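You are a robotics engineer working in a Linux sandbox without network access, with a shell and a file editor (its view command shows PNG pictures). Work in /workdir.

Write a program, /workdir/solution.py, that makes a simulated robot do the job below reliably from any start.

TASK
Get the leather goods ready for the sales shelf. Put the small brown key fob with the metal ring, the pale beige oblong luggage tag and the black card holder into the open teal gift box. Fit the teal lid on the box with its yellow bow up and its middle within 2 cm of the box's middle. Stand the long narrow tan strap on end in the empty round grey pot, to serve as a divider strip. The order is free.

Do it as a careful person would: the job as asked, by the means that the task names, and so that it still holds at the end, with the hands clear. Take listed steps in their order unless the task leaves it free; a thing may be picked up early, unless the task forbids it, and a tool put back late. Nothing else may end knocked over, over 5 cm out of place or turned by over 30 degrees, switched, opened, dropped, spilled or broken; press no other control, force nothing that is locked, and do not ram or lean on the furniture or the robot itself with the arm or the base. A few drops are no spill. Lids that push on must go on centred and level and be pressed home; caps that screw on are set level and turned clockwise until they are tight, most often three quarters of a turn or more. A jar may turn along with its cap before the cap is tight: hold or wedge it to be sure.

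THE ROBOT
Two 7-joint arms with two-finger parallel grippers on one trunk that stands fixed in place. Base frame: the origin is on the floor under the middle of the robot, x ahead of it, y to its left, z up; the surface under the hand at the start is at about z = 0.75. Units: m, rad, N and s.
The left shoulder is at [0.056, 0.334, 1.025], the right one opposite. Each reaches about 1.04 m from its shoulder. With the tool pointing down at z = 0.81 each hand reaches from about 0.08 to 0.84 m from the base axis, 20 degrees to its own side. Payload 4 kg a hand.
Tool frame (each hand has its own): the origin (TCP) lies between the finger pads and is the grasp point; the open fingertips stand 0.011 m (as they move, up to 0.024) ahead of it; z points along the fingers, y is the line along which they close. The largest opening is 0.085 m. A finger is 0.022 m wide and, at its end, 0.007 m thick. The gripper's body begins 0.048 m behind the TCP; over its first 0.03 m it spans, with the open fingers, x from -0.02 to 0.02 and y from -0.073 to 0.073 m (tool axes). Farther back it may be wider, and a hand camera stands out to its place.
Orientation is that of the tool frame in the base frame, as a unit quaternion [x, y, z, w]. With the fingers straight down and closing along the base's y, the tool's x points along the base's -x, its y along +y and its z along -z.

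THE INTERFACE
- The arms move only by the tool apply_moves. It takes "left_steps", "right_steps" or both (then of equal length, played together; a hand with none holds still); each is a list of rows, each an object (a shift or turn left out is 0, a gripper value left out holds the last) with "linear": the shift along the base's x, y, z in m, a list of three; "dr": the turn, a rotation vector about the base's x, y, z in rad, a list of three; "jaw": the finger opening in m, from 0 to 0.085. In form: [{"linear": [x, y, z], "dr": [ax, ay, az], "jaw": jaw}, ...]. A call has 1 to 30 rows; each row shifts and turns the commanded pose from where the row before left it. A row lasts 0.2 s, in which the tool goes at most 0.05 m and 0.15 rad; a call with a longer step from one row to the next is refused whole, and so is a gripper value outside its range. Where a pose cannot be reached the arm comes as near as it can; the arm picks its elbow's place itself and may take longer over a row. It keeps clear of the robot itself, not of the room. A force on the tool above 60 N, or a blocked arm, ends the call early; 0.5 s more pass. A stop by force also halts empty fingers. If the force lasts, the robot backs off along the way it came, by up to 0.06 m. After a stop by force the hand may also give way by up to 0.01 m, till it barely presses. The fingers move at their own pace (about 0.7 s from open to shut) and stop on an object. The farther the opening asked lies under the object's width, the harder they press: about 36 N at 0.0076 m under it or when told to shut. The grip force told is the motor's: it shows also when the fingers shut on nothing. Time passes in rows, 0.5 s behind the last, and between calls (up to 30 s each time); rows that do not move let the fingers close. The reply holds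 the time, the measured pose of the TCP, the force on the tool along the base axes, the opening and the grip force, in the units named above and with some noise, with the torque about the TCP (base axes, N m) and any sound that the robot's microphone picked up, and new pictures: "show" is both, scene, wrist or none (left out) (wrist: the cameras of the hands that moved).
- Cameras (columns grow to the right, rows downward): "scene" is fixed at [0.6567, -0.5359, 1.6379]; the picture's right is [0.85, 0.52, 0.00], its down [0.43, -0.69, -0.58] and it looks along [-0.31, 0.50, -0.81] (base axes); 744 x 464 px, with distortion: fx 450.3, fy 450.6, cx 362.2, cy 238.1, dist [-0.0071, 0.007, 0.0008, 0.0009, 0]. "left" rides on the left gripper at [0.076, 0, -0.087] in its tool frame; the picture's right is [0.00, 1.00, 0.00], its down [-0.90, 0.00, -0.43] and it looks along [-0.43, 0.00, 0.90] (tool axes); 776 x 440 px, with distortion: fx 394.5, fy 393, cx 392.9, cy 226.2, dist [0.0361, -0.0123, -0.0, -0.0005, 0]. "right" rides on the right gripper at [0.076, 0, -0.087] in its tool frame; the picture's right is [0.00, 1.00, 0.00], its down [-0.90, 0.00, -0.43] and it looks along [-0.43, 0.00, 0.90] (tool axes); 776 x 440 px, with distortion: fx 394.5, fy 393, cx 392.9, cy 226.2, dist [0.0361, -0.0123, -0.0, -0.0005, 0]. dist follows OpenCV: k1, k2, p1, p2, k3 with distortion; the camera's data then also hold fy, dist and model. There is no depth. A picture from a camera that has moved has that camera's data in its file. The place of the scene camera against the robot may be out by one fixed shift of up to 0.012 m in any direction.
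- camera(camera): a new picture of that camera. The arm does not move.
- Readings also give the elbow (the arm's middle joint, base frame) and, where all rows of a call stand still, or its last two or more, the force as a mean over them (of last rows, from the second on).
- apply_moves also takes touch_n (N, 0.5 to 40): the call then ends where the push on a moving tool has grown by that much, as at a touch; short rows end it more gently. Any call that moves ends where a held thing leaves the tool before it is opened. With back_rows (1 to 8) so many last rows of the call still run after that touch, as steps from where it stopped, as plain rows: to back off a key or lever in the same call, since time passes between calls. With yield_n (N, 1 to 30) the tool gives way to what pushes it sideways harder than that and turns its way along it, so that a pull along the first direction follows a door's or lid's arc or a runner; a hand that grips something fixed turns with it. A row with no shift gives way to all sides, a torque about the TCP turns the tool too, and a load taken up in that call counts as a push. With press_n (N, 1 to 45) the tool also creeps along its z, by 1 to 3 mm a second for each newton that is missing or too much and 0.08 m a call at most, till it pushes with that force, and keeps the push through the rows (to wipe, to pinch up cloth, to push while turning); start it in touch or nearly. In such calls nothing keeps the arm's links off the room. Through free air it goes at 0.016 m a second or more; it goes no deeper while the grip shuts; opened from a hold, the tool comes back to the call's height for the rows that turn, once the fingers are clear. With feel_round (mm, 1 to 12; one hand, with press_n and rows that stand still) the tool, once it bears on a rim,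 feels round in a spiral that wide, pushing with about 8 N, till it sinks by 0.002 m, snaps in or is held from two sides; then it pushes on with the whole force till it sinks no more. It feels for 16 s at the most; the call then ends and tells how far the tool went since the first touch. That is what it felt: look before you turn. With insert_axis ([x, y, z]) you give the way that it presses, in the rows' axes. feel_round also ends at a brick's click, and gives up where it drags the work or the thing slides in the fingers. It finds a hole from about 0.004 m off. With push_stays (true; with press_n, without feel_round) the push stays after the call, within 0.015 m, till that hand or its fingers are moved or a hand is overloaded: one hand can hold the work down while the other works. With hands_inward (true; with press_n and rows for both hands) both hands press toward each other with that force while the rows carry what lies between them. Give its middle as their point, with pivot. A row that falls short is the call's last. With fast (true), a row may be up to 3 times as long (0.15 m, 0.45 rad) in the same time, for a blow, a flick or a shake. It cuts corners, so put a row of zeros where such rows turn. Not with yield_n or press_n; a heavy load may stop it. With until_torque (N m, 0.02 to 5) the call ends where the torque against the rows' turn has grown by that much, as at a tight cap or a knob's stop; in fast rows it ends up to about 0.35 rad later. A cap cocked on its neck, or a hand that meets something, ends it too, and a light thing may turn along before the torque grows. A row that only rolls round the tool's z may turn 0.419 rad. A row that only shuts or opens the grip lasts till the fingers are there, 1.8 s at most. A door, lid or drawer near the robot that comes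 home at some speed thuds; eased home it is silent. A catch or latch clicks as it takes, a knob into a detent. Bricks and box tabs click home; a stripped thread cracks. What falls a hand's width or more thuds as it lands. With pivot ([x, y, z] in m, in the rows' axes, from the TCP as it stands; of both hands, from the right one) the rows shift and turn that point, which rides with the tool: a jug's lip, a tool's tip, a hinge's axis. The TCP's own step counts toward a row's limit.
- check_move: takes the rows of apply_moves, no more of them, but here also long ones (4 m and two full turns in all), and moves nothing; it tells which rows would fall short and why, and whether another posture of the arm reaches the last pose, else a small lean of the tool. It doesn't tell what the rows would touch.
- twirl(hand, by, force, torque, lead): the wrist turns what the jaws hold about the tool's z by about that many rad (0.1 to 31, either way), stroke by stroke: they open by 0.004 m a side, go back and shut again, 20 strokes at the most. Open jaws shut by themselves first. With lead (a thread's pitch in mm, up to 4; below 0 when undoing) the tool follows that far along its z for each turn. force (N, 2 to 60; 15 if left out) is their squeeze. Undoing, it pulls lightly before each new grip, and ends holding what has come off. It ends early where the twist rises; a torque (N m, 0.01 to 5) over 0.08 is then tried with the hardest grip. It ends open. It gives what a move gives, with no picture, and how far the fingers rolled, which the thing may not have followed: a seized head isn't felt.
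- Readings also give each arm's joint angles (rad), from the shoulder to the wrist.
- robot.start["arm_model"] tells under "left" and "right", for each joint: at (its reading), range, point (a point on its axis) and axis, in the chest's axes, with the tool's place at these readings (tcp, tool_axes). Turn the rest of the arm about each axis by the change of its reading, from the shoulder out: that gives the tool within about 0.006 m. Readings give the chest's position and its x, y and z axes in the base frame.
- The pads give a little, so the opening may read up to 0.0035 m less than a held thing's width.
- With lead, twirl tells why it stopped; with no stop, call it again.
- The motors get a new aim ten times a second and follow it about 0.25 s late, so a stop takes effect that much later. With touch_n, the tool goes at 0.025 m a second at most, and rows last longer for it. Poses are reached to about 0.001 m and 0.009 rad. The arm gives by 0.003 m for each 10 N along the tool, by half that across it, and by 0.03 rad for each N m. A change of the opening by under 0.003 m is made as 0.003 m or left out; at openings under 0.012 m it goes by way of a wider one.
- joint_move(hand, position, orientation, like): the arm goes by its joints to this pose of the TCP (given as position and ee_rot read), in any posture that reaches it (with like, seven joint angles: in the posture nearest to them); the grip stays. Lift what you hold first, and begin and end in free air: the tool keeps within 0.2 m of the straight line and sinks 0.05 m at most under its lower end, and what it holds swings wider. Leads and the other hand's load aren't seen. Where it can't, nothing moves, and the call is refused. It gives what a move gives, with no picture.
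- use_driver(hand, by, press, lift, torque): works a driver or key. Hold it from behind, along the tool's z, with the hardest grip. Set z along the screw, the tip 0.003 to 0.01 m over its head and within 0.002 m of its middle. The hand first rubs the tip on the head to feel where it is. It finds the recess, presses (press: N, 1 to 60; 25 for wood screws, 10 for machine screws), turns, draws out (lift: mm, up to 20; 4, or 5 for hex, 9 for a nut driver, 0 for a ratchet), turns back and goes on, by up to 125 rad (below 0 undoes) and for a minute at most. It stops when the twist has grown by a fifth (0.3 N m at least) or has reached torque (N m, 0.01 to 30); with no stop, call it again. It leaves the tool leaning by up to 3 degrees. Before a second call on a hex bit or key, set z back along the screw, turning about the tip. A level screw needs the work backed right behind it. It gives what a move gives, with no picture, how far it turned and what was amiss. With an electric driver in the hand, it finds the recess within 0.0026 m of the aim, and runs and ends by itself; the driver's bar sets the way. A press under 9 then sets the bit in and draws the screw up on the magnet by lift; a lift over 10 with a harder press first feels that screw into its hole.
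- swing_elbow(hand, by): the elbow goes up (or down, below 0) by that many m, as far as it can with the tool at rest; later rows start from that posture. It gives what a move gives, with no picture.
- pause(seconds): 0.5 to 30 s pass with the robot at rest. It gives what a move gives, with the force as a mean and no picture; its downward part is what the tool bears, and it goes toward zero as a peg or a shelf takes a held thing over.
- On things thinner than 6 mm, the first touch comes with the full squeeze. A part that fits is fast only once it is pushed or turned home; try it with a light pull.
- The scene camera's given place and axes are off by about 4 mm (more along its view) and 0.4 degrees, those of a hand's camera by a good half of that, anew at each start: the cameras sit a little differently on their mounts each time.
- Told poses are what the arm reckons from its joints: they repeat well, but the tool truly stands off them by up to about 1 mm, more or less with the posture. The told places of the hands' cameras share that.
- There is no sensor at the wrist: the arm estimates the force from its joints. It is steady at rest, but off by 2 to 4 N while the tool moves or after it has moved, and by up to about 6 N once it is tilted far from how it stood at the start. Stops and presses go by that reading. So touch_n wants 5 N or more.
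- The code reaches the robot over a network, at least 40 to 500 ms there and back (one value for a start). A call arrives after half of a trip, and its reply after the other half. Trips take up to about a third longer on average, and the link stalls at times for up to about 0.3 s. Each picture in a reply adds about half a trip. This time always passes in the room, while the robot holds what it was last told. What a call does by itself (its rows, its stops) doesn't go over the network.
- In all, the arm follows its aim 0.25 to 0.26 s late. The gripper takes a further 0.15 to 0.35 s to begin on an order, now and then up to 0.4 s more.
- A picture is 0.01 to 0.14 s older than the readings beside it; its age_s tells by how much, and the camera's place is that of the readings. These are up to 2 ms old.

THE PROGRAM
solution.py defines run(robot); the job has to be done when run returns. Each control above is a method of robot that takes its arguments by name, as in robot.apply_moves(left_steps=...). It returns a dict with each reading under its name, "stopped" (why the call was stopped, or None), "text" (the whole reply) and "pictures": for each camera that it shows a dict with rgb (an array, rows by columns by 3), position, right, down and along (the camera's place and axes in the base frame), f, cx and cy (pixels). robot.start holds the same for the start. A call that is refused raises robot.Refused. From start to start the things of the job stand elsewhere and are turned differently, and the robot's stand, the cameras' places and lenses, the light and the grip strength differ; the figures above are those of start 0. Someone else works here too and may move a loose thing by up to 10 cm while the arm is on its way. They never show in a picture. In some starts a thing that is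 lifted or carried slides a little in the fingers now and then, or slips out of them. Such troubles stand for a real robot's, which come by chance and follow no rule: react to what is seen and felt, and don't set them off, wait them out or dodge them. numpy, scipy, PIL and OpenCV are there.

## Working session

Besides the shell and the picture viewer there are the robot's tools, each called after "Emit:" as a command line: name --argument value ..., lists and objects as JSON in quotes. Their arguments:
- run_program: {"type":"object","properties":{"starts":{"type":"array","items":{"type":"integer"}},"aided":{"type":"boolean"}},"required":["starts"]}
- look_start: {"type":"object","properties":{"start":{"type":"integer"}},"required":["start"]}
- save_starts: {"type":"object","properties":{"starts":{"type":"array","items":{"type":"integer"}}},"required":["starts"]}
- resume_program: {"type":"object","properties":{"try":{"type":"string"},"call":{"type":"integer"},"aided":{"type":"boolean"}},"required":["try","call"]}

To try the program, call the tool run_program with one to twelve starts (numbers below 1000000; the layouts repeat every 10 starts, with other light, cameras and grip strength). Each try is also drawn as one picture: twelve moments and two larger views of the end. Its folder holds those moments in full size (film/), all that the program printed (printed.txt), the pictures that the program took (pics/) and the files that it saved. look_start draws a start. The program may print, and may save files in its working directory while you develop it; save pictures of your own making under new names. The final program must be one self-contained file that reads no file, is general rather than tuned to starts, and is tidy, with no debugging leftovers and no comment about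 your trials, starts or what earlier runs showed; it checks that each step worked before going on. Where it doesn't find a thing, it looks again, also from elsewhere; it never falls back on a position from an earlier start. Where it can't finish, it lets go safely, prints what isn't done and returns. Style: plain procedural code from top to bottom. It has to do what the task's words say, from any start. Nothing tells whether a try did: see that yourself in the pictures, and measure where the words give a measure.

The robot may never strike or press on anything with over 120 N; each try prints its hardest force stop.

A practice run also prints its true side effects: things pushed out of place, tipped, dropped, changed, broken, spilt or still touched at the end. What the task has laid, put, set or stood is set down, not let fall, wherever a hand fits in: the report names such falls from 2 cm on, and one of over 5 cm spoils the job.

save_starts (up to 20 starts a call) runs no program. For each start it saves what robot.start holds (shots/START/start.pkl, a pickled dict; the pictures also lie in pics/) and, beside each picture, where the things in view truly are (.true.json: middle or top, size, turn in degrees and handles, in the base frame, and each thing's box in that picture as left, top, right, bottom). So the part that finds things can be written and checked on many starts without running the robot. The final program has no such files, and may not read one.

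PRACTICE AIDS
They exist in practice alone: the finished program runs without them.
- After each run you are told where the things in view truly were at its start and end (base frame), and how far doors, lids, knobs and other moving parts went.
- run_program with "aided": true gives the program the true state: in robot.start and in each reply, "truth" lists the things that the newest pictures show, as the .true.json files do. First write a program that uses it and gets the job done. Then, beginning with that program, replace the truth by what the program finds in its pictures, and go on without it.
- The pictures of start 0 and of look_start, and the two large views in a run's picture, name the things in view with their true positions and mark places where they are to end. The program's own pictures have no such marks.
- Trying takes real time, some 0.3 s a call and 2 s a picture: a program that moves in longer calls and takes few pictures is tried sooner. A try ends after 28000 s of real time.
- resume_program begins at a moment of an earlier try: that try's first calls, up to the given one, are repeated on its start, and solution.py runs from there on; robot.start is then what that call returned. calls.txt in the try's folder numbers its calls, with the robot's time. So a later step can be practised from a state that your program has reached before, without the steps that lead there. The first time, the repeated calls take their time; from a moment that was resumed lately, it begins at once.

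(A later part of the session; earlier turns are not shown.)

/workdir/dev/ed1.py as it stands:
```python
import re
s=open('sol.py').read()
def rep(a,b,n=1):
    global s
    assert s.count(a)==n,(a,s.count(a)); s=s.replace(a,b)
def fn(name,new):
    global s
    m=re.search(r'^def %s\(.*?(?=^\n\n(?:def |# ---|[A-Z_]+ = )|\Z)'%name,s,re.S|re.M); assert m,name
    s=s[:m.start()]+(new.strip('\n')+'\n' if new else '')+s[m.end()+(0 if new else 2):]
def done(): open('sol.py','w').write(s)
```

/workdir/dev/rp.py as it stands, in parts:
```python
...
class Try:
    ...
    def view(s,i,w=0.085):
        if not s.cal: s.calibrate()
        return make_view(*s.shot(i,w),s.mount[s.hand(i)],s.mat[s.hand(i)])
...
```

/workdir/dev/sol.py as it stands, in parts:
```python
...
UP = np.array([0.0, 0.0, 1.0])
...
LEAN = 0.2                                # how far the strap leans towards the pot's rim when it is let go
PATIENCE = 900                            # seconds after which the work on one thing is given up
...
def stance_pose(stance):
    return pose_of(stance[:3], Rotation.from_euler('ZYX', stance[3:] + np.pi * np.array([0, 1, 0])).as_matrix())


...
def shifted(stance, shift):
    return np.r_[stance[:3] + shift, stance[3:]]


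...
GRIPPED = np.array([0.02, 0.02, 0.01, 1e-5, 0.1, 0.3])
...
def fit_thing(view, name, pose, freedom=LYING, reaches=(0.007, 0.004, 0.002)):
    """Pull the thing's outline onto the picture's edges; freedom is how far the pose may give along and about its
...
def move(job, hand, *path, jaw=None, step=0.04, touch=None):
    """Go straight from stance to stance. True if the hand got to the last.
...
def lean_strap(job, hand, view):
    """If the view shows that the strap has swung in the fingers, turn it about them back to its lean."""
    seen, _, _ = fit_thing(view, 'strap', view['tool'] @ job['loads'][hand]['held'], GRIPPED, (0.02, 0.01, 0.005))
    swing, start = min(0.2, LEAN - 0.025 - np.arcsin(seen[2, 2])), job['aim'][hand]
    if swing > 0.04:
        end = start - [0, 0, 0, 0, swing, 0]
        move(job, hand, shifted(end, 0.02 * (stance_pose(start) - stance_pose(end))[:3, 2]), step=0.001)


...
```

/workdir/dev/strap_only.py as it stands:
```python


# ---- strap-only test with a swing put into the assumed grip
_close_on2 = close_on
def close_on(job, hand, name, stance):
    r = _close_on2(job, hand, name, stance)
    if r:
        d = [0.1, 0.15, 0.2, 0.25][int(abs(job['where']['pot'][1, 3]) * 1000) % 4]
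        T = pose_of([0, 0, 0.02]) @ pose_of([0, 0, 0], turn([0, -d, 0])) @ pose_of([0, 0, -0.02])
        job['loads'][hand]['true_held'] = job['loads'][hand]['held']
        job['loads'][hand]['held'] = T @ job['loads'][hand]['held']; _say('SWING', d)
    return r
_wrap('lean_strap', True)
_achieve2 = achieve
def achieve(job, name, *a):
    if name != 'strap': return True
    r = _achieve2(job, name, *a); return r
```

Emit:
run_program --starts '[506,150,151,152,157]' --aided true

```text
start 506: the program ran to its end; ended at 108 s after 58 calls; force stops 0; side effects: none; picture: runs/034_start506/film.png
truly, at the start (base frame, m): leather key fob middle [0.46, 0.438, 0.753], turned 176.0 degrees; gift box top [0.54, 0.1, 0.754], turned 90.0 degrees; leather luggage tag middle [0.424, -0.359, 0.751], turned -116.0 degrees; plain card holder middle [0.369, 0.162, 0.753], turned 52.0 degrees; box lid middle [0.53, -0.124, 0.776], turned -174.0 degrees; gift box middle [0.54, 0.1, 0.798], turned 90.0 degrees; leather strap middle [0.368, -0.12, 0.751], turned -81.0 degrees; brush pot top [0.73, -0.232, 0.754], turned -107.0 degrees; rivet press lever middle [0.778, 0.334, 1.039], turned to -0.0 degrees (shut 0.0, open 55.0); rivet press ram middle [0.74, 0.3, 0.895], slid to -0.0 (shut 0.0, open 0.026); brown whisker middle [0.638, 0.204, 0.756], turned -62.0 degrees; crooked brown whisker middle [0.659, 0.209, 0.756], turned 144.0 degrees; brown nose middle [0.651, 0.181, 0.755], turned 96.0 degrees; brown cat holder middle [0.644, 0.18, 0.753], turned 96.0 degrees; brown whisker middle [0.644, 0.155, 0.756], turned 74.0 degrees; brown whisker middle [0.663, 0.157, 0.756], turned -62.0 degrees
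truly, at the end (base frame, m): leather key fob middle [0.46, 0.438, 0.753], turned 176.0 degrees; gift box top [0.54, 0.1, 0.754], turned 90.0 degrees; leather luggage tag middle [0.424, -0.359, 0.751], turned -116.0 degrees; plain card holder middle [0.369, 0.162, 0.753], turned 52.0 degrees; box lid middle [0.53, -0.124, 0.776], turned -174.0 degrees; gift box middle [0.54, 0.1, 0.798], turned 90.0 degrees; leather strap middle [0.739, -0.25, 0.818], turned -152.0 degrees; brush pot top [0.73, -0.233, 0.754], turned -108.0 degrees; rivet press lever middle [0.778, 0.334, 1.039], turned to -0.0 degrees (shut 0.0, open 55.0); rivet press ram middle [0.74, 0.3, 0.895], slid to -0.0 (shut 0.0, open 0.026); nylon mallet middle [0.693, 0.413, 0.77], turned -1.0 degrees
truly, parts that move: rivet press lever turns from 0 (shut) to 55 (open) degrees: -0 at the start, -0 to -0 on the way, -0 at the end; rivet press ram slides from 0 (shut) to 26 (open) mm: -0 at the start, -0 to -0 on the way, -0 at the end; hot stamp lever turns from 0 (shut) to 55 (open) degrees: -0 at the start, -0 to -0 on the way, -0 at the end
The goods are in the closed box and the strap stands in the pot.

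start 150: the program ran to its end; ended at 398 s after 196 calls; force stops 0; side effects: none; picture: runs/034_start150/film.png
truly, at the start (base frame, m): leather key fob middle [0.583, 0.253, 0.753], turned -170.0 degrees; gift box top [0.482, 0.11, 0.754], turned -161.0 degrees; leather luggage tag middle [0.448, -0.125, 0.751], turned 32.0 degrees; plain card holder middle [0.461, 0.365, 0.753], turned 125.0 degrees; box lid middle [0.645, -0.113, 0.776], turned -92.0 degrees; gift box middle [0.482, 0.11, 0.798], turned -161.0 degrees; leather strap middle [0.505, -0.003, 0.751], turned 85.0 degrees; brush pot middle [0.492, -0.356, 0.792], turned -87.0 degrees; leather patch middle [0.787, -0.103, 0.756], turned 105.0 degrees; leather patch middle [0.787, -0.105, 0.754], turned 107.0 degrees; leather patch middle [0.787, -0.105, 0.752], turned 107.0 degrees; leather patch middle [0.788, -0.101, 0.753], turned 104.0 degrees; rivet press lever middle [0.828, 0.334, 1.039], turned to -0.0 degrees (shut 0.0, open 55.0)
truly, at the end (base frame, m): leather key fob middle [0.583, 0.253, 0.753], turned -170.0 degrees; gift box top [0.44, 0.181, 0.754], turned -161.0 degrees; leather luggage tag middle [0.448, -0.125, 0.751], turned 32.0 degrees; plain card holder middle [0.461, 0.365, 0.753], turned 125.0 degrees; box lid middle [0.645, -0.113, 0.776], turned -92.0 degrees; gift box middle [0.44, 0.181, 0.798], turned -161.0 degrees; leather strap middle [0.505, -0.343, 0.817], turned 138.0 degrees; brush pot top [0.492, -0.356, 0.754], turned -87.0 degrees; brush pot middle [0.492, -0.356, 0.792], turned -87.0 degrees
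truly, parts that move: rivet press lever turns from 0 (shut) to 55 (open) degrees: -0 at the start, -0 to -0 on the way, -0 at the end; rivet press ram slides from 0 (shut) to 26 (open) mm: -0 at the start, -0 to -0 on the way, -0 at the end
The goods are in the closed box and the strap stands in the pot.

start 151: the program ran to its end; ended at 466 s after 213 calls; force stops 0; side effects: none; picture: runs/034_start151/film.png
truly, at the start (base frame, m): leather key fob middle [0.391, 0.277, 0.753], turned 133.0 degrees; gift box top [0.52, 0.077, 0.754], turned 3.0 degrees; leather luggage tag middle [0.503, -0.256, 0.751], turned -151.0 degrees; plain card holder middle [0.352, 0.38, 0.753], turned 3.0 degrees; box lid middle [0.548, -0.129, 0.776], turned -10.0 degrees; gift box middle [0.52, 0.077, 0.798], turned 3.0 degrees; leather strap middle [0.381, -0.004, 0.751], turned -54.0 degrees; brush pot middle [0.442, -0.331, 0.792], turned -12.0 degrees; rivet press lever middle [0.778, 0.334, 1.039], turned to -0.0 degrees (shut 0.0, open 55.0); rivet press ram middle [0.74, 0.3, 0.895], slid to -0.0 (shut 0.0, open 0.026); brown whisker middle [0.638, 0.204, 0.756], turned -62.0 degrees
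truly, at the end (base frame, m): leather key fob middle [0.391, 0.277, 0.753], turned 133.0 degrees; gift box top [0.52, 0.077, 0.754], turned 3.0 degrees; leather luggage tag middle [0.503, -0.256, 0.751], turned -151.0 degrees; plain card holder middle [0.352, 0.38, 0.753], turned 3.0 degrees; box lid middle [0.548, -0.129, 0.776], turned -10.0 degrees; gift box middle [0.52, 0.077, 0.798], turned 3.0 degrees; leather strap middle [0.432, -0.315, 0.817], turned -149.0 degrees; brush pot top [0.442, -0.331, 0.754], turned -12.0 degrees; brush pot middle [0.442, -0.331, 0.792], turned -12.0 degrees; rivet press lever middle [0.778, 0.334, 1.039], turned to -0.0 degrees (shut 0.0, open 55.0); rivet press ram middle [0.74, 0.3, 0.895], slid to -0.0 (shut 0.0, open 0.026); nylon mallet middle [0.693, 0.413, 0.77], turned -1.0 degrees
truly, parts that move: rivet press lever turns from 0 (shut) to 55 (open) degrees: -0 at the start, -0 to -0 on the way, -0 at the end; rivet press ram slides from 0 (shut) to 26 (open) mm: -0 at the start, -0 to -0 on the way, -0 at the end
The goods are in the closed box and the strap stands in the pot.

start 152: the program ran to its end; ended at 190 s after 91 calls; force stops 0; side effects: none; picture: runs/034_start152/film.png
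truly, at the start (base frame, m): leather key fob middle [0.386, 0.355, 0.753], turned 179.0 degrees; gift box top [0.59, 0.1, 0.754], turned 90.0 degrees; leather luggage tag middle [0.434, -0.137, 0.751], turned -45.0 degrees; plain card holder middle [0.523, 0.244, 0.753], turned -88.0 degrees; box lid middle [0.612, -0.141, 0.776], turned 179.0 degrees; gift box middle [0.59, 0.1, 0.798], turned 90.0 degrees; leather strap middle [0.402, 0.027, 0.751], turned -10.0 degrees; rivet press ram middle [0.79, 0.3, 0.895], slid to -0.0 (shut 0.0, open 0.026); rivet press lever middle [0.828, 0.334, 1.039], turned to -0.0 degrees (shut 0.0, open 55.0); brown whisker middle [0.688, 0.205, 0.756], turned -62.0 degrees; crooked brown whisker middle [0.709, 0.209, 0.756], turned 144.0 degrees; brown nose middle [0.701, 0.181, 0.755], turned 96.0 degrees; brown cat holder middle [0.693, 0.18, 0.753], turned 96.0 degrees; brown whisker middle [0.694, 0.155, 0.756], turned 74.0 degrees; nylon mallet middle [0.743, 0.414, 0.77], turned -1.0 degrees; brush pot middle [0.457, -0.386, 0.792], turned -147.0 degrees
truly, at the end (base frame, m): leather key fob middle [0.386, 0.355, 0.753], turned 179.0 degrees; gift box top [0.59, 0.1, 0.754], turned 90.0 degrees; leather luggage tag middle [0.434, -0.137, 0.751], turned -45.0 degrees; plain card holder middle [0.523, 0.244, 0.753], turned -88.0 degrees; box lid middle [0.612, -0.141, 0.776], turned 179.0 degrees; gift box middle [0.59, 0.1, 0.798], turned 90.0 degrees; leather strap middle [0.456, -0.364, 0.819], turned 6.0 degrees; brush pot top [0.456, -0.385, 0.754], turned -148.0 degrees; brush pot middle [0.456, -0.385, 0.792], turned -148.0 degrees
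truly, parts that move: rivet press ram slides from 0 (shut) to 26 (open) mm: -0 at the start, -0 to -0 on the way, -0 at the end; rivet press lever turns from 0 (shut) to 55 (open) degrees: -0 at the start, -0 to -0 on the way, -0 at the end
The goods are in the closed box and the strap stands in the pot.

start 157: the program ran to its end; ended at 109 s after 59 calls; force stops 0; side effects: none; picture: runs/034_start157/film.png
truly, at the start (base frame, m): leather key fob middle [0.581, 0.233, 0.753], turned -30.0 degrees; gift box top [0.59, 0.1, 0.754], turned 90.0 degrees; leather luggage tag middle [0.576, -0.4, 0.751], turned 101.0 degrees; plain card holder middle [0.417, 0.386, 0.753], turned 37.0 degrees; box lid middle [0.685, -0.242, 0.776], turned 175.0 degrees; gift box middle [0.59, 0.1, 0.798], turned 90.0 degrees; leather strap middle [0.435, -0.058, 0.751], turned -11.0 degrees; brush pot top [0.433, -0.318, 0.754], turned -129.0 degrees; brush pot middle [0.433, -0.318, 0.792], turned -129.0 degrees; brown whisker middle [0.694, 0.155, 0.756], turned 74.0 degrees; brown whisker middle [0.688, 0.204, 0.756], turned -62.0 degrees; rivet press lever middle [0.828, 0.334, 1.039], turned to -0.0 degrees (shut 0.0, open 55.0); rivet press ram middle [0.79, 0.3, 0.895], slid to -0.0 (shut 0.0, open 0.026); brown nose middle [0.701, 0.181, 0.755], turned 96.0 degrees; brown cat holder middle [0.694, 0.18, 0.753], turned 96.0 degrees
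truly, at the end (base frame, m): leather key fob middle [0.581, 0.233, 0.753], turned -30.0 degrees; gift box top [0.59, 0.1, 0.754], turned 90.0 degrees; leather luggage tag middle [0.576, -0.4, 0.751], turned 101.0 degrees; plain card holder middle [0.417, 0.386, 0.753], turned 37.0 degrees; box lid middle [0.685, -0.242, 0.776], turned 175.0 degrees; gift box middle [0.59, 0.1, 0.798], turned 90.0 degrees; leather strap middle [0.44, -0.3, 0.819], turned -15.0 degrees; brush pot top [0.433, -0.316, 0.754], turned -127.0 degrees; brush pot middle [0.433, -0.316, 0.792], turned -127.0 degrees
truly, parts that move: rivet press lever turns from 0 (shut) to 55 (open) degrees: -0 at the start, -0 to -0 on the way, -0 at the end; rivet press ram slides from 0 (shut) to 26 (open) mm: -0 at the start, -0 to -0 on the way, -0 at the end
The goods are in the closed box and the strap stands in the pot.
```

```bash
cd /workdir && cp dev/sol.py solution.py; for s in 506 150 151 152 157; do echo == $s; grep -A40 SWING runs/033_start$s/log.txt | grep -E "SWING|lean_strap|fit strap|TRUE|STOP|SHORT|lower" | sed -E 's/J \[[^]]*\]//' | cut -c1-230; done
```

```text
== 506
== 150
== 151
== 152
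== 157grep: runs/033_start506/log.txt: No such file or directory
grep: runs/033_start150/log.txt: No such file or directory
grep: runs/033_start151/log.txt: No such file or directory
grep: runs/033_start152/log.txt: No such file or directory
grep: runs/033_start157/log.txt: No such file or directory
```

```bash
cd /workdir && for s in 506 157 152; do echo == $s; grep -A400 SWING runs/034_start$s/log.txt | grep -E "SWING|lean_strap|fit strap|TRUE|STOP|SHORT|lower|bring" | sed -E 's/J \[[^]]*\]//' | cut -c1-230 | tail -14; done; for s in 150 151; do echo == $s; grep -A4000 SWING runs/034_start$s/log.txt | grep -E "SWING|lean_strap|STOP|SHORT|< bring|in_reach|make_room|set_in" | sed -E 's/J \[[^]]*\]//' | cut -c1-150 | tail -34; done
```

```text
== 506
   75   SWING 0.1
   75   > bring
   83   < bring -> [0.7313 -0.234 0.8698 -4.155 1.213 0]
   89    = lower  right [0.7313 -0.234 0.8698 -4.155 1.213 0] 0 -> -0.0003708
   90    shot 13 right [0.7303 -0.2341 0.8696 -4.155 1.213 0] off [-1 -0.1 -0.2] w 0.0292  TRUE strap [0.741, -0.251, 0.82] y-148 t85
   90    > lean_strap  right 
   90     fit strap (P(0.7403 -0.2500 0.8206|-53.4 -86.5 -4.6) 0.02828 0.6818)
   92    < lean_strap -> None
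  102  shot 14 right [0.7106 -0.2111 0.9903 -2.455 0 0] off [1.4 0.3 0.3] w 0.0852  TRUE strap [0.739, -0.25, 0.818] y-152 t78
== 157
   77   SWING 0.15
   77   > bring
   85   < bring -> [0.4328 -0.3165 0.8663 -1.868 1.261 0]
   91    = lower  right [0.4328 -0.3165 0.8663 -1.868 1.261 0] 0 -> 0.001232
   92    shot 13 right [0.432 -0.3159 0.8675 -1.868 1.261 0] off [-0.8 0.6 1.2] w 0.0296  TRUE strap [0.438, -0.295, 0.819] y-17 t87 TRUE pot [0.433, -0.316, 0.793] y-127 t0
   92    > lean_strap  right 
   92     fit strap (P(0.4374 -0.2965 0.8200|96.2 -88.9 -23.1) 0.5037 0.6818)
   94    < lean_strap -> None
  103  shot 14 right [0.4744 -0.2898 0.9885 -2.568 0 0] off [-0.1 1 -1.5] w 0.0852  TRUE strap [0.44, -0.3, 0.819] y-15 t90
== 152
   90   < bring -> [0.4563 -0.385 0.8651 -1.44 1.31 0]
   94    = lower  right [0.4563 -0.385 0.8651 -1.44 1.31 0] 0 -> 0.08139
  118   = lower  right [0.4092 0.0742 0.775 -1.751 -0.26 -0] 0.004 -> 0.0008868
  149   = lower  right [0.4085 0.0735 0.7742 -1.737 -0.26 -0] 0.006 -> -0.0003672
  150   fit strap (P(0.4006 0.0289 0.7500|80.6 0.0 -0.0) 1 1)
  153   SWING 0.2
  153   > bring
  164   < bring -> [0.4565 -0.3858 0.8633 -1.441 1.313 0]
  170    = lower  right [0.4565 -0.3858 0.8633 -1.441 1.313 0] 0 -> 0.001411
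  171    shot 16 right [0.4561 -0.3858 0.8646 -1.441 1.313 0] off [-0.4 0 1.3] w 0.0291  TRUE strap [0.453, -0.363, 0.819] y7 t89
  171    > lean_strap  right 
  171     fit strap (P(0.4535 -0.3685 0.8290|-81.0 -84.3 178.3) 0.6913 0.6061)
  174    < lean_strap -> None
  184  shot 17 right [0.5022 -0.3667 0.9893 -2.741 0 0] off [-0.6 0.1 -0.7] w 0.0851  TRUE strap [0.456, -0.364, 0.819] y6 t88
== 150
   96   SWING 0.25
  108   < bring -> [0.4915 -0.3553 0.8655 -1.36 1.362 0]
  108   > set_in_pot  right [0.4915 -0.3553 0.8655 -1.36 1.362 0]
  112   < set_in_pot -> None
  163   SWING 0.25
  176   < bring -> [0.4915 -0.3555 0.8653 -1.36 1.362 0]
  176   > set_in_pot  right [0.4915 -0.3555 0.8653 -1.36 1.362 0]
  180   < set_in_pot -> None
  232   SWING 0.25
  246   < bring -> [0.4918 -0.3555 0.8646 -1.36 1.36 0]
  246   > set_in_pot  right [0.4918 -0.3555 0.8646 -1.36 1.36 0]
  250   < set_in_pot -> None
  300   SWING 0.25
  313   < bring -> [0.4915 -0.3553 0.8659 -1.36 1.358 0]
  313   > set_in_pot  right [0.4915 -0.3553 0.8659 -1.36 1.358 0]
  317   < set_in_pot -> None
  368   SWING 0.1
  378   < bring -> [0.4928 -0.3555 0.8683 -2.261 1.208 0]
  378   > set_in_pot  right [0.4928 -0.3555 0.8683 -2.261 1.208 0]
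  385    > lean_strap  right 
  386    < lean_strap -> None
  390   < set_in_pot -> None
== 151
   76   SWING 0.25
   85   < bring -> [0.4407 -0.3308 0.8656 -1.005 1.359 0]
   85   > set_in_pot  right [0.4407 -0.3308 0.8656 -1.005 1.359 0]
   90   < set_in_pot -> None
  148   SWING 0.25
  158   < bring -> [0.4401 -0.3313 0.8656 -1.005 1.359 0]
  158   > set_in_pot  right [0.4401 -0.3313 0.8656 -1.005 1.359 0]
  162   < set_in_pot -> None
  220   SWING 0.25
  230   < bring -> [0.4405 -0.3313 0.8652 -1.004 1.357 0]
  230   > set_in_pot  right [0.4405 -0.3313 0.8652 -1.004 1.357 0]
  234   < set_in_pot -> None
  287   SWING 0.25
  297   < bring -> [0.4403 -0.3308 0.8663 -1.004 1.361 0]
  297   > set_in_pot  right [0.4403 -0.3308 0.8663 -1.004 1.361 0]
  302   < set_in_pot -> None
  360   SWING 0.25
  370   < bring -> [0.4407 -0.3309 0.8653 -1.004 1.358 0]
  370   > set_in_pot  right [0.4407 -0.3309 0.8653 -1.004 1.358 0]
  375   < set_in_pot -> None
  431   SWING 0.1
  441   < bring -> [0.4399 -0.3305 0.8686 -1.005 1.212 0]
  441   > set_in_pot  right [0.4399 -0.3305 0.8686 -1.005 1.212 0]
  449    > lean_strap  right 
  450    < lean_strap -> None
  455   < set_in_pot -> None
```

```bash
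cd /workdir/dev && cat > e_g.py <<'EOF'
exec(open('ed1.py').read())
rep('''        end = start - [0, 0, 0, 0, swing, 0]
        move(job, hand, shifted(end, 0.02 * (stance_pose(start) - stance_pose(end))[:3, 2]), step=0.001)
''','''        turned = start - [0, 0, 0, 0, swing, 0]
        end = shifted(turned, 0.02 * (stance_pose(start) - stance_pose(turned))[:3, 2])
        move(job, hand, shifted(start, 0.006 * UP), shifted(end, 0.006 * UP), end, step=0.001)
''')
rep("has swung in the fingers, turn it about them back to its lean.","has swung in the fingers, ease it off the floor and turn it back to its lean.")
done()
EOF
python e_g.py; sed -i 's/d = \[0.1, 0.15, 0.2, 0.25\].*/d = 0.16 - 0.03 * _L["n"]; _L["n"] += 1/' strap_only.py; cd ..; cat dev/sol.py dev/wrap.py dev/strap_only.py > solution.py && python -c "import ast;ast.parse(open('solution.py').read())"
```

```text
(no output)
```

Emit:
run_program --starts '[157,152,156]' --aided true

```text
start 157: the program ran to its end; ended at 114 s after 62 calls; force stops 0; side effects: none; picture: runs/035_start157/film.png
truly, at the start (base frame, m): leather key fob middle [0.581, 0.233, 0.753], turned -30.0 degrees; gift box top [0.59, 0.1, 0.754], turned 90.0 degrees; leather luggage tag middle [0.576, -0.4, 0.751], turned 101.0 degrees; plain card holder middle [0.417, 0.386, 0.753], turned 37.0 degrees; box lid middle [0.685, -0.242, 0.776], turned 175.0 degrees; gift box middle [0.59, 0.1, 0.798], turned 90.0 degrees; leather strap middle [0.435, -0.058, 0.751], turned -11.0 degrees; brush pot top [0.433, -0.318, 0.754], turned -129.0 degrees; brush pot middle [0.433, -0.318, 0.792], turned -129.0 degrees; brown whisker middle [0.694, 0.155, 0.756], turned 74.0 degrees; brown whisker middle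 [0.688, 0.204, 0.756], turned -62.0 degrees; rivet press lever middle [0.828, 0.334, 1.039], turned to -0.0 degrees (shut 0.0, open 55.0); rivet press ram middle [0.79, 0.3, 0.895], slid to -0.0 (shut 0.0, open 0.026); brown nose middle [0.701, 0.181, 0.755], turned 96.0 degrees; brown cat holder middle [0.694, 0.18, 0.753], turned 96.0 degrees
truly, at the end (base frame, m): leather key fob middle [0.581, 0.233, 0.753], turned -30.0 degrees; gift box top [0.59, 0.1, 0.754], turned 90.0 degrees; leather luggage tag middle [0.576, -0.4, 0.751], turned 101.0 degrees; plain card holder middle [0.417, 0.386, 0.753], turned 37.0 degrees; box lid middle [0.685, -0.242, 0.776], turned 175.0 degrees; gift box middle [0.59, 0.1, 0.798], turned 90.0 degrees; leather strap middle [0.438, -0.301, 0.817], turned -15.0 degrees; brush pot top [0.433, -0.317, 0.754], turned -128.0 degrees; brush pot middle [0.433, -0.317, 0.792], turned -128.0 degrees
truly, parts that move: rivet press lever turns from 0 (shut) to 55 (open) degrees: -0 at the start, -0 to -0 on the way, -0 at the end; rivet press ram slides from 0 (shut) to 26 (open) mm: -0 at the start, -0 to -0 on the way, -0 at the end
The goods are in the closed box and the strap stands in the pot.

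start 152: the program ran to its end; ended at 118 s after 58 calls; force stops 0; side effects: none; picture: runs/035_start152/film.png
truly, at the start (base frame, m): leather key fob middle [0.386, 0.355, 0.753], turned 179.0 degrees; gift box top [0.59, 0.1, 0.754], turned 90.0 degrees; leather luggage tag middle [0.434, -0.137, 0.751], turned -45.0 degrees; plain card holder middle [0.523, 0.244, 0.753], turned -88.0 degrees; box lid middle [0.612, -0.141, 0.776], turned 179.0 degrees; gift box middle [0.59, 0.1, 0.798], turned 90.0 degrees; leather strap middle [0.402, 0.027, 0.751], turned -10.0 degrees; rivet press ram middle [0.79, 0.3, 0.895], slid to -0.0 (shut 0.0, open 0.026); rivet press lever middle [0.828, 0.334, 1.039], turned to -0.0 degrees (shut 0.0, open 55.0); brown whisker middle [0.688, 0.205, 0.756], turned -62.0 degrees; crooked brown whisker middle [0.709, 0.209, 0.756], turned 144.0 degrees; brown nose middle [0.701, 0.181, 0.755], turned 96.0 degrees; brown cat holder middle [0.693, 0.18, 0.753], turned 96.0 degrees; brown whisker middle [0.694, 0.155, 0.756], turned 74.0 degrees; nylon mallet middle [0.743, 0.414, 0.77], turned -1.0 degrees; brush pot middle [0.457, -0.386, 0.792], turned -147.0 degrees
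truly, at the end (base frame, m): leather key fob middle [0.386, 0.355, 0.753], turned 179.0 degrees; gift box top [0.59, 0.1, 0.754], turned 90.0 degrees; leather luggage tag middle [0.434, -0.137, 0.751], turned -45.0 degrees; plain card holder middle [0.523, 0.244, 0.753], turned -88.0 degrees; box lid middle [0.612, -0.141, 0.776], turned 179.0 degrees; gift box middle [0.59, 0.1, 0.798], turned 90.0 degrees; leather strap middle [0.458, -0.377, 0.81], turned -5.0 degrees; brush pot middle [0.457, -0.384, 0.792], turned -147.0 degrees
truly, parts that move: rivet press ram slides from 0 (shut) to 26 (open) mm: -0 at the start, -0 to -0 on the way, -0 at the end; rivet press lever turns from 0 (shut) to 55 (open) degrees: -0 at the start, -0 to -0 on the way, -0 at the end
The goods are in the closed box and the strap stands in the pot.

start 156: the program ran to its end; ended at 159 s after 86 calls; force stops 0; side effects: none; picture: runs/035_start156/film.png
truly, at the start (base frame, m): leather key fob middle [0.46, 0.438, 0.753], turned 176.0 degrees; gift box top [0.54, 0.1, 0.754], turned 90.0 degrees; leather luggage tag middle [0.424, -0.359, 0.751], turned -116.0 degrees; plain card holder middle [0.369, 0.162, 0.753], turned 52.0 degrees; box lid middle [0.53, -0.124, 0.776], turned -174.0 degrees; gift box middle [0.54, 0.1, 0.798], turned 90.0 degrees; leather strap middle [0.368, -0.12, 0.751], turned -81.0 degrees; brush pot top [0.73, -0.232, 0.754], turned -107.0 degrees; rivet press lever middle [0.778, 0.334, 1.039], turned to -0.0 degrees (shut 0.0, open 55.0); rivet press ram middle [0.74, 0.3, 0.895], slid to -0.0 (shut 0.0, open 0.026); brown whisker middle [0.638, 0.204, 0.756], turned -62.0 degrees; brown whisker middle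 [0.644, 0.155, 0.756], turned 74.0 degrees; brown nose middle [0.651, 0.181, 0.755], turned 96.0 degrees; brown cat holder middle [0.644, 0.18, 0.753], turned 96.0 degrees; crooked brown whisker middle [0.659, 0.209, 0.756], turned 144.0 degrees; brown whisker middle [0.663, 0.157, 0.756], turned -62.0 degrees
truly, at the end (base frame, m): leather key fob middle [0.46, 0.438, 0.753], turned 176.0 degrees; gift box top [0.54, 0.1, 0.754], turned 90.0 degrees; leather luggage tag middle [0.424, -0.359, 0.751], turned -116.0 degrees; plain card holder middle [0.369, 0.162, 0.753], turned 52.0 degrees; box lid middle [0.53, -0.124, 0.776], turned -174.0 degrees; gift box middle [0.54, 0.1, 0.798], turned 90.0 degrees; leather strap middle [0.738, -0.248, 0.816], turned -152.0 degrees; brush pot top [0.73, -0.234, 0.754], turned -107.0 degrees; rivet press lever middle [0.778, 0.334, 1.039], turned to -0.0 degrees (shut 0.0, open 55.0); rivet press ram middle [0.74, 0.3, 0.895], slid to -0.0 (shut 0.0, open 0.026); nylon mallet middle [0.693, 0.413, 0.77], turned -1.0 degrees
truly, parts that move: rivet press lever turns from 0 (shut) to 55 (open) degrees: -0 at the start, -0 to -0 on the way, -0 at the end; rivet press ram slides from 0 (shut) to 26 (open) mm: -0 at the start, -0 to -0 on the way, -0 at the end
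The goods are in the closed box and the strap stands in the pot.
```

```bash
cd /workdir && cp dev/sol.py solution.py; for d in $(ls -d runs/* | tail -3); do echo == $d; grep -A400 SWING $d/log.txt | grep -E "SWING|lean_strap|fit strap|TRUE|STOP|SHORT|lower|bring" | sed -E 's/J \[[^]]*\]//' | cut -c1-230 | tail -9; done
```

```text
== runs/035_start152
   79   SWING 0.16
   79   > bring
   89   < bring -> [0.4573 -0.3845 0.8674 -1.44 1.273 0]
   96    = lower  right [0.4573 -0.3845 0.8674 -1.44 1.273 0] 0 -> -0.0003113
   97    shot 13 right [0.4571 -0.3843 0.8671 -1.44 1.273 0] off [-0.2 0.2 -0.3] w 0.0291  TRUE strap [0.455, -0.362, 0.819] y7 t88 TRUE pot [0.457, -0.384, 0.793] y-147 t0
   97    > lean_strap  right 
   97     fit strap (P(0.4556 -0.3675 0.8283|-81.9 -86.4 179.3) 0.5815 0.5985)
  102    < lean_strap -> None
  112  shot 14 right [0.5039 -0.3669 0.9911 -2.74 0 0] off [0.5 -0.3 1.1] w 0.0851  TRUE strap [0.458, -0.377, 0.81] y-5 t59
== runs/035_start156
  125   SWING 0.13
  125   > bring
  134   < bring -> [0.7316 -0.2333 0.8688 -4.155 1.24 0]
  140    = lower  right [0.7316 -0.2333 0.8688 -4.155 1.24 0] 0 -> -0.0004145
  141    shot 18 right [0.7305 -0.2342 0.8684 -4.155 1.24 0] off [-1.1 -0.9 -0.4] w 0.0293  TRUE strap [0.741, -0.252, 0.821] y-148 t86 TRUE pot [0.73, -0.234, 0.792] y-107 t0
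  141    > lean_strap  right 
  141     fit strap (P(0.7401 -0.2492 0.8295|112.1 -87.5 -170.2) 0.02619 0.6136)
  145    < lean_strap -> None
  155  shot 19 right [0.709 -0.2119 0.9901 -2.455 0 0] off [-0.2 -0.7 0.1] w 0.0853  TRUE strap [0.738, -0.248, 0.816] y-152 t71
== runs/035_start157
   76   SWING 0.16
   76   > bring
   84   < bring -> [0.4329 -0.3169 0.8658 -1.868 1.273 0]
   90    = lower  right [0.4329 -0.3169 0.8658 -1.868 1.273 0] 0 -> 0.0006566
   91    shot 13 right [0.4322 -0.3172 0.8665 -1.868 1.273 0] off [-0.7 -0.3 0.7] w 0.0293  TRUE strap [0.439, -0.296, 0.819] y-17 t88
   91    > lean_strap  right 
   91     fit strap (P(0.4374 -0.2975 0.8203|143.3 -89.8 -70.4) 0.4631 0.6742)
   96    < lean_strap -> None
  105  shot 14 right [0.4747 -0.2913 0.989 -2.568 0 0] off [0.3 -0.4 -1] w 0.0852  TRUE strap [0.438, -0.301, 0.817] y-15 t75
```

```bash
cd /workdir/dev && cat > e_h.py <<'EOF'
exec(open('ed1.py').read())
fn('lean_strap','''def lean_strap(job, hand, view):
    """If the view shows that the strap has swung upright in the fingers, ease it off the floor and lean it again."""
    seen, _, _ = fit_thing(view, 'strap', view['tool'] @ job['loads'][hand]['held'], GRIPPED, (0.02, 0.01, 0.005))
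    if seen[2, 2] < 0.4 * LEAN:
        start = job['aim'][hand]
        turned = start - [0, 0, 0, 0, LEAN / 2, 0]
        end = shifted(turned, 0.02 * (stance_pose(start) - stance_pose(turned))[:3, 2] - 0.001 * UP)
        move(job, hand, shifted(start, 0.006 * UP), shifted(end, 0.006 * UP), end, step=0.001)
''')
done()
EOF
python e_h.py; cd ..; cat dev/sol.py dev/wrap.py dev/strap_only.py > solution.py && python -c "import ast;ast.parse(open('solution.py').read())"
```

```text
(no output)
```

Emit:
run_program --starts '[157,152,153,159]' --aided true

```text
start 157: the program ran to its end; ended at 109 s after 59 calls; force stops 0; side effects: none; picture: runs/036_start157/film.png
truly, at the start (base frame, m): leather key fob middle [0.581, 0.233, 0.753], turned -30.0 degrees; gift box top [0.59, 0.1, 0.754], turned 90.0 degrees; leather luggage tag middle [0.576, -0.4, 0.751], turned 101.0 degrees; plain card holder middle [0.417, 0.386, 0.753], turned 37.0 degrees; box lid middle [0.685, -0.242, 0.776], turned 175.0 degrees; gift box middle [0.59, 0.1, 0.798], turned 90.0 degrees; leather strap middle [0.435, -0.058, 0.751], turned -11.0 degrees; brush pot top [0.433, -0.318, 0.754], turned -129.0 degrees; brush pot middle [0.433, -0.318, 0.792], turned -129.0 degrees; brown whisker middle [0.694, 0.155, 0.756], turned 74.0 degrees; brown whisker middle [0.688, 0.204, 0.756], turned -62.0 degrees; rivet press lever middle [0.828, 0.334, 1.039], turned to -0.0 degrees (shut 0.0, open 55.0); rivet press ram middle [0.79, 0.3, 0.895], slid to -0.0 (shut 0.0, open 0.026); brown nose middle [0.701, 0.181, 0.755], turned 96.0 degrees; brown cat holder middle [0.694, 0.18, 0.753], turned 96.0 degrees
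truly, at the end (base frame, m): leather key fob middle [0.581, 0.233, 0.753], turned -30.0 degrees; gift box top [0.59, 0.1, 0.754], turned 90.0 degrees; leather luggage tag middle [0.576, -0.4, 0.751], turned 101.0 degrees; plain card holder middle [0.417, 0.386, 0.753], turned 37.0 degrees; box lid middle [0.685, -0.242, 0.776], turned 175.0 degrees; gift box middle [0.59, 0.1, 0.798], turned 90.0 degrees; leather strap middle [0.44, -0.298, 0.818], turned -18.0 degrees; brush pot top [0.433, -0.317, 0.754], turned -129.0 degrees; brush pot middle [0.433, -0.317, 0.792], turned -129.0 degrees
truly, parts that move: rivet press lever turns from 0 (shut) to 55 (open) degrees: -0 at the start, -0 to -0 on the way, -0 at the end; rivet press ram slides from 0 (shut) to 26 (open) mm: -0 at the start, -0 to -0 on the way, -0 at the end
The goods are in the closed box and the strap stands in the pot.

start 152: the program ran to its end; ended at 113 s after 57 calls; force stops 0; side effects: none; picture: runs/036_start152/film.png
truly, at the start (base frame, m): leather key fob middle [0.386, 0.355, 0.753], turned 179.0 degrees; gift box top [0.59, 0.1, 0.754], turned 90.0 degrees; leather luggage tag middle [0.434, -0.137, 0.751], turned -45.0 degrees; plain card holder middle [0.523, 0.244, 0.753], turned -88.0 degrees; box lid middle [0.612, -0.141, 0.776], turned 179.0 degrees; gift box middle [0.59, 0.1, 0.798], turned 90.0 degrees; leather strap middle [0.402, 0.027, 0.751], turned -10.0 degrees; rivet press ram middle [0.79, 0.3, 0.895], slid to -0.0 (shut 0.0, open 0.026); rivet press lever middle [0.828, 0.334, 1.039], turned to -0.0 degrees (shut 0.0, open 55.0); brown whisker middle [0.688, 0.205, 0.756], turned -62.0 degrees; crooked brown whisker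 middle [0.709, 0.209, 0.756], turned 144.0 degrees; brown nose middle [0.701, 0.181, 0.755], turned 96.0 degrees; brown cat holder middle [0.693, 0.18, 0.753], turned 96.0 degrees; brown whisker middle [0.694, 0.155, 0.756], turned 74.0 degrees; nylon mallet middle [0.743, 0.414, 0.77], turned -1.0 degrees; brush pot middle [0.457, -0.386, 0.792], turned -147.0 degrees
truly, at the end (base frame, m): leather key fob middle [0.386, 0.355, 0.753], turned 179.0 degrees; gift box top [0.59, 0.1, 0.754], turned 90.0 degrees; leather luggage tag middle [0.434, -0.137, 0.751], turned -45.0 degrees; plain card holder middle [0.523, 0.244, 0.753], turned -88.0 degrees; box lid middle [0.612, -0.141, 0.776], turned 179.0 degrees; gift box middle [0.59, 0.1, 0.798], turned 90.0 degrees; leather strap middle [0.457, -0.366, 0.818], turned 3.0 degrees; brush pot top [0.457, -0.385, 0.754], turned -147.0 degrees; brush pot middle [0.457, -0.385, 0.792], turned -147.0 degrees
truly, parts that move: rivet press ram slides from 0 (shut) to 26 (open) mm: -0 at the start, -0 to -0 on the way, -0 at the end; rivet press lever turns from 0 (shut) to 55 (open) degrees: -0 at the start, -0 to -0 on the way, -0 at the end
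The goods are in the closed box and the strap stands in the pot.

start 153: the program ran to its end; ended at 135 s after 73 calls; force stops 0; side effects: none; picture: runs/036_start153/film.png
truly, at the start (base frame, m): leather key fob middle [0.365, 0.418, 0.753], turned 142.0 degrees; gift box top [0.54, 0.15, 0.754], turned 90.0 degrees; leather luggage tag middle [0.372, -0.369, 0.751], turned -63.0 degrees; plain card holder middle [0.413, 0.268, 0.753], turned 84.0 degrees; box lid middle [0.452, -0.074, 0.776], turned 14.0 degrees; gift box middle [0.54, 0.15, 0.798], turned 90.0 degrees; leather strap middle [0.348, -0.026, 0.751], turned 158.0 degrees; brush pot top [0.7, -0.2, 0.754], turned 50.0 degrees; brush pot middle [0.7, -0.2, 0.792], turned 50.0 degrees; rivet press lever middle [0.778, 0.384, 1.039], turned to -0.0 degrees (shut 0.0, open 55.0); rivet press ram middle [0.74, 0.35, 0.895], slid to -0.0 (shut 0.0, open 0.026); leather patch middle [0.737, -0.054, 0.756], turned 105.0 degrees
truly, at the end (base frame, m): leather key fob middle [0.365, 0.418, 0.753], turned 142.0 degrees; gift box top [0.54, 0.15, 0.754], turned 90.0 degrees; leather luggage tag middle [0.372, -0.369, 0.751], turned -63.0 degrees; plain card holder middle [0.413, 0.268, 0.753], turned 84.0 degrees; box lid middle [0.452, -0.074, 0.776], turned 14.0 degrees; gift box middle [0.54, 0.15, 0.798], turned 90.0 degrees; leather strap middle [0.711, -0.218, 0.818], turned 32.0 degrees; brush pot top [0.701, -0.201, 0.754], turned 47.0 degrees; rivet press lever middle [0.778, 0.384, 1.039], turned to -0.0 degrees (shut 0.0, open 55.0); rivet press ram middle [0.74, 0.35, 0.895], slid to -0.0 (shut 0.0, open 0.026)
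truly, parts that move: rivet press lever turns from 0 (shut) to 55 (open) degrees: -0 at the start, -0 to -0 on the way, -0 at the end; rivet press ram slides from 0 (shut) to 26 (open) mm: -0 at the start, -0 to -0 on the way, -0 at the end
The goods are in the closed box and the strap stands in the pot.

start 159: the program ran to its end; ended at 108 s after 59 calls; force stops 0; side effects: none; picture: runs/036_start159/film.png
truly, at the start (base frame, m): leather key fob middle [0.393, 0.31, 0.753], turned -132.0 degrees; gift box top [0.59, 0.15, 0.754], turned 90.0 degrees; leather luggage tag middle [0.392, -0.376, 0.751], turned 38.0 degrees; plain card holder middle [0.41, 0.185, 0.753], turned -54.0 degrees; box lid middle [0.558, -0.055, 0.776], turned -4.0 degrees; gift box middle [0.59, 0.15, 0.798], turned 90.0 degrees; leather strap middle [0.44, 0.071, 0.751], turned 98.0 degrees; brush pot top [0.597, -0.3, 0.754], turned 61.0 degrees; brush pot middle [0.597, -0.3, 0.792], turned 61.0 degrees; brown whisker middle [0.694, 0.205, 0.756], turned 74.0 degrees; brown whisker middle [0.688, 0.255, 0.756], turned -62.0 degrees; brown nose middle [0.701, 0.231, 0.755], turned 96.0 degrees; brown cat holder middle [0.693, 0.23, 0.753], turned 96.0 degrees; brown whisker middle [0.713, 0.207, 0.756], turned -62.0 degrees; crooked brown whisker middle [0.709, 0.259, 0.756], turned 144.0 degrees; rivet press ram middle [0.79, 0.35, 0.895], slid to -0.0 (shut 0.0, open 0.026)
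truly, at the end (base frame, m): leather key fob middle [0.393, 0.31, 0.753], turned -132.0 degrees; gift box top [0.59, 0.15, 0.754], turned 90.0 degrees; leather luggage tag middle [0.392, -0.376, 0.751], turned 38.0 degrees; plain card holder middle [0.41, 0.185, 0.753], turned -54.0 degrees; box lid middle [0.558, -0.055, 0.776], turned -4.0 degrees; gift box middle [0.59, 0.15, 0.798], turned 90.0 degrees; leather strap middle [0.613, -0.288, 0.818], turned -52.0 degrees; brush pot middle [0.597, -0.3, 0.792], turned 61.0 degrees
truly, parts that move: rivet press ram slides from 0 (shut) to 26 (open) mm: -0 at the start, -0 to -0 on the way, -0 at the end; rivet press lever turns from 0 (shut) to 55 (open) degrees: -0 at the start, -0 to -0 on the way, -0 at the end
The goods are in the closed box and the strap stands in the pot.
```

```bash
cd /workdir && cp dev/sol.py solution.py; for d in $(ls -d runs/* | tail -4); do echo == $d; grep -A400 SWING $d/log.txt | grep -E "SWING|fit strap|TRUE|STOP|SHORT|lower" | sed -E 's/J \[[^]]*\]//' | cut -c1-230 | tail -6; done
```

```text
== runs/036_start152
   77   SWING 0.16
   93    = lower  right [0.4571 -0.3849 0.8649 -1.44 1.274 0] 0 -> 0.0009877
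   94    shot 13 right [0.4571 -0.3848 0.8659 -1.44 1.274 0] off [0 0.1 1] w 0.0291  TRUE strap [0.454, -0.363, 0.819] y8 t88
   94     fit strap (P(0.4551 -0.3673 0.8272|-87.8 -87.0 -174.5) 0.562 0.5833)
  109  shot 14 right [0.504 -0.3658 0.9892 -2.74 0 0] off [0.8 0.5 -0.8] w 0.0851  TRUE strap [0.457, -0.366, 0.818] y3 t80
== runs/036_start153
   97   SWING 0.16
  114    = lower  right [0.7008 -0.2013 0.8649 -4.1 1.269 0] 0 -> 0.0006614
  115    shot 15 right [0.7 -0.2012 0.8655 -4.1 1.269 0] off [-0.8 0.1 0.6] w 0.0297  TRUE strap [0.713, -0.22, 0.819] y35 t88 TRUE pot [0.701, -0.202, 0.792] y47 t0
  115     fit strap (P(0.7134 -0.2197 0.8179|-61.9 -88.9 6.9) 0.02933 0.7045)
  128  shot 16 right [0.7015 -0.1751 0.9894 -2.4 0 0] off [-0.1 0.1 -0.6] w 0.0853  TRUE strap [0.711, -0.218, 0.818] y32 t80
== runs/036_start157
   75   SWING 0.16
   88    = lower  right [0.4328 -0.3167 0.8649 -1.867 1.27 0] 0 -> 0.001412
   89    shot 13 right [0.4327 -0.317 0.8663 -1.867 1.27 0] off [-0.1 -0.3 1.4] w 0.0296  TRUE strap [0.44, -0.296, 0.819] y-17 t88
   89     fit strap (P(0.4385 -0.2973 0.8204|139.6 -88.9 -66.5) 0.4862 0.6742)
  103  shot 14 right [0.4753 -0.2905 0.9879 -2.567 0 0] off [0.7 0.1 -2.1] w 0.0852  TRUE strap [0.44, -0.298, 0.818] y-18 t80
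== runs/036_start159
   70   SWING 0.16
   90    = lower  right [0.5978 -0.2991 0.8667 -2.445 1.273 0] 0 -> -0.001132
   91    shot 13 right [0.5969 -0.3001 0.8656 -2.445 1.273 0] off [-0.9 -1 -1.1] w 0.0293  TRUE strap [0.614, -0.286, 0.819] y-50 t88
   91     fit strap (P(0.6095 -0.2893 0.8267|-21.1 87.9 118.5) 0.3914 0.6212)
  104  shot 14 right [0.6379 -0.2721 0.9901 -2.545 0 0] off [-0.2 0 0.1] w 0.0851  TRUE strap [0.613, -0.288, 0.818] y-52 t80
```

```bash
cd /workdir && cp dev/sol.py dev/sol_v9.py && cp dev/sol.py solution.py && awk 'length>120{print FILENAME": "FNR}' solution.py; diff dev/sol_v8.py solution.py
```

```text
20a21,22
> LEAN = 0.2                                # how far the strap leans towards the pot's rim when it is let go
> PATIENCE = 900                            # seconds after which the work on one thing is given up
41c43
<     'white': ((0.05, -0.10, -0.3), (0.31, 0.10, 0.8)),
---
>     'white': ((0.05, -0.10, -0.3), (0.31, 0.16, 0.8)),
332a335,343
> def tones_of(rgb, mat):
>     """The picture as (log R/G, log B/G, log G), counted from the mat's. Where red is clipped, it is judged by blue."""
>     red, green, blue = cv2.split(np.log(cv2.GaussianBlur(rgb.astype(np.float32), (0, 0), 0.7) + 4))
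>     tone = np.dstack([red - green, blue - green, green]) - np.float32(mat)
>     clipped = red > np.log(254)
>     tone[clipped, 0] = np.maximum(tone[clipped, 0], np.minimum(0.5, 0.19 - 0.7 * tone[clipped, 1]))
>     return tone
> 
> 
334,335c345,346
<     """A picture as tones counted from the mat's, with its camera and the pixels that the fingers leave clear."""
<     red, green, blue = cv2.split(np.log(cv2.GaussianBlur(picture['rgb'].astype(np.float32), (0, 0), 0.7) + 4))
---
>     """A picture's tones, with its camera and the pixels that the fingers leave clear."""
>     tone = tones_of(picture['rgb'], mat)
340,342c351,352
<         'dist': picture.get('dist', [0.0] * 5), 'tool': tool,
<         'tone': np.dstack([red - green, blue - green, green]) - np.float32(mat),
<         'clear': np.pad(np.ones(np.array(green.shape) - 2, bool), 1)}, mount)
---
>         'dist': picture.get('dist', [0.0] * 5), 'tool': tool, 'tone': tone,
>         'clear': np.pad(np.ones(np.array(tone.shape[:2]) - 2, bool), 1)}, mount)
359c369
<     """The commonest greenish tone on the table."""
---
>     """The tone of the cutting mat. It covers a third of the table or more, and only a few things are less red."""
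365,366c375,376
<     tones = tones[(tones[:, 0] < -0.08) & (tones[:, 0] > -0.45) & (tones[:, 2] > 4)]
<     mat = np.median(tones, 0)
---
>     order = np.argsort(tones[:, 0])
>     mat = np.median(tones[order[len(order) // 6:len(order) // 3]], 0)
1051c1061
<     level, upright = job['aim'][hand][4], np.pi / 2 - 0.2 - np.arctan2(foot[2] - head[2], head[0] - foot[0])
---
>     level, upright = job['aim'][hand][4], np.pi / 2 - LEAN - np.arctan2(foot[2] - head[2], head[0] - foot[0])
1309a1320,1329
> def lean_strap(job, hand, view):
>     """If the view shows that the strap has swung upright in the fingers, ease it off the floor and lean it again."""
>     seen, _, _ = fit_thing(view, 'strap', view['tool'] @ job['loads'][hand]['held'], GRIPPED, (0.02, 0.01, 0.005))
>     if seen[2, 2] < 0.4 * LEAN:
>         start = job['aim'][hand]
>         turned = start - [0, 0, 0, 0, LEAN / 2, 0]
>         end = shifted(turned, 0.02 * (stance_pose(start) - stance_pose(turned))[:3, 2] - 0.001 * UP)
>         move(job, hand, shifted(start, 0.006 * UP), shifted(end, 0.006 * UP), end, step=0.001)
> 
> 
1313,1314c1333,1335
<         bottom = carry(job['where']['pot'], patch(0.018, 0.018, FLOOR, 12, 12))
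<         if np.mean(light_at(look(job, hand), bottom) < -1.6) > 0.5:
---
>         view = look(job, hand)
>         if np.mean(light_at(view, carry(job['where']['pot'], patch(0.018, 0.018, FLOOR, 12, 12))) < -1.6) > 0.5:
>             lean_strap(job, hand, view)
1344,1345c1365,1366
<     job['failed'] = []
<     for _ in range(24):
---
>     job['failed'], deadline = [], job['reading']['t'] + PATIENCE
>     while job['reading']['t'] < deadline:
```

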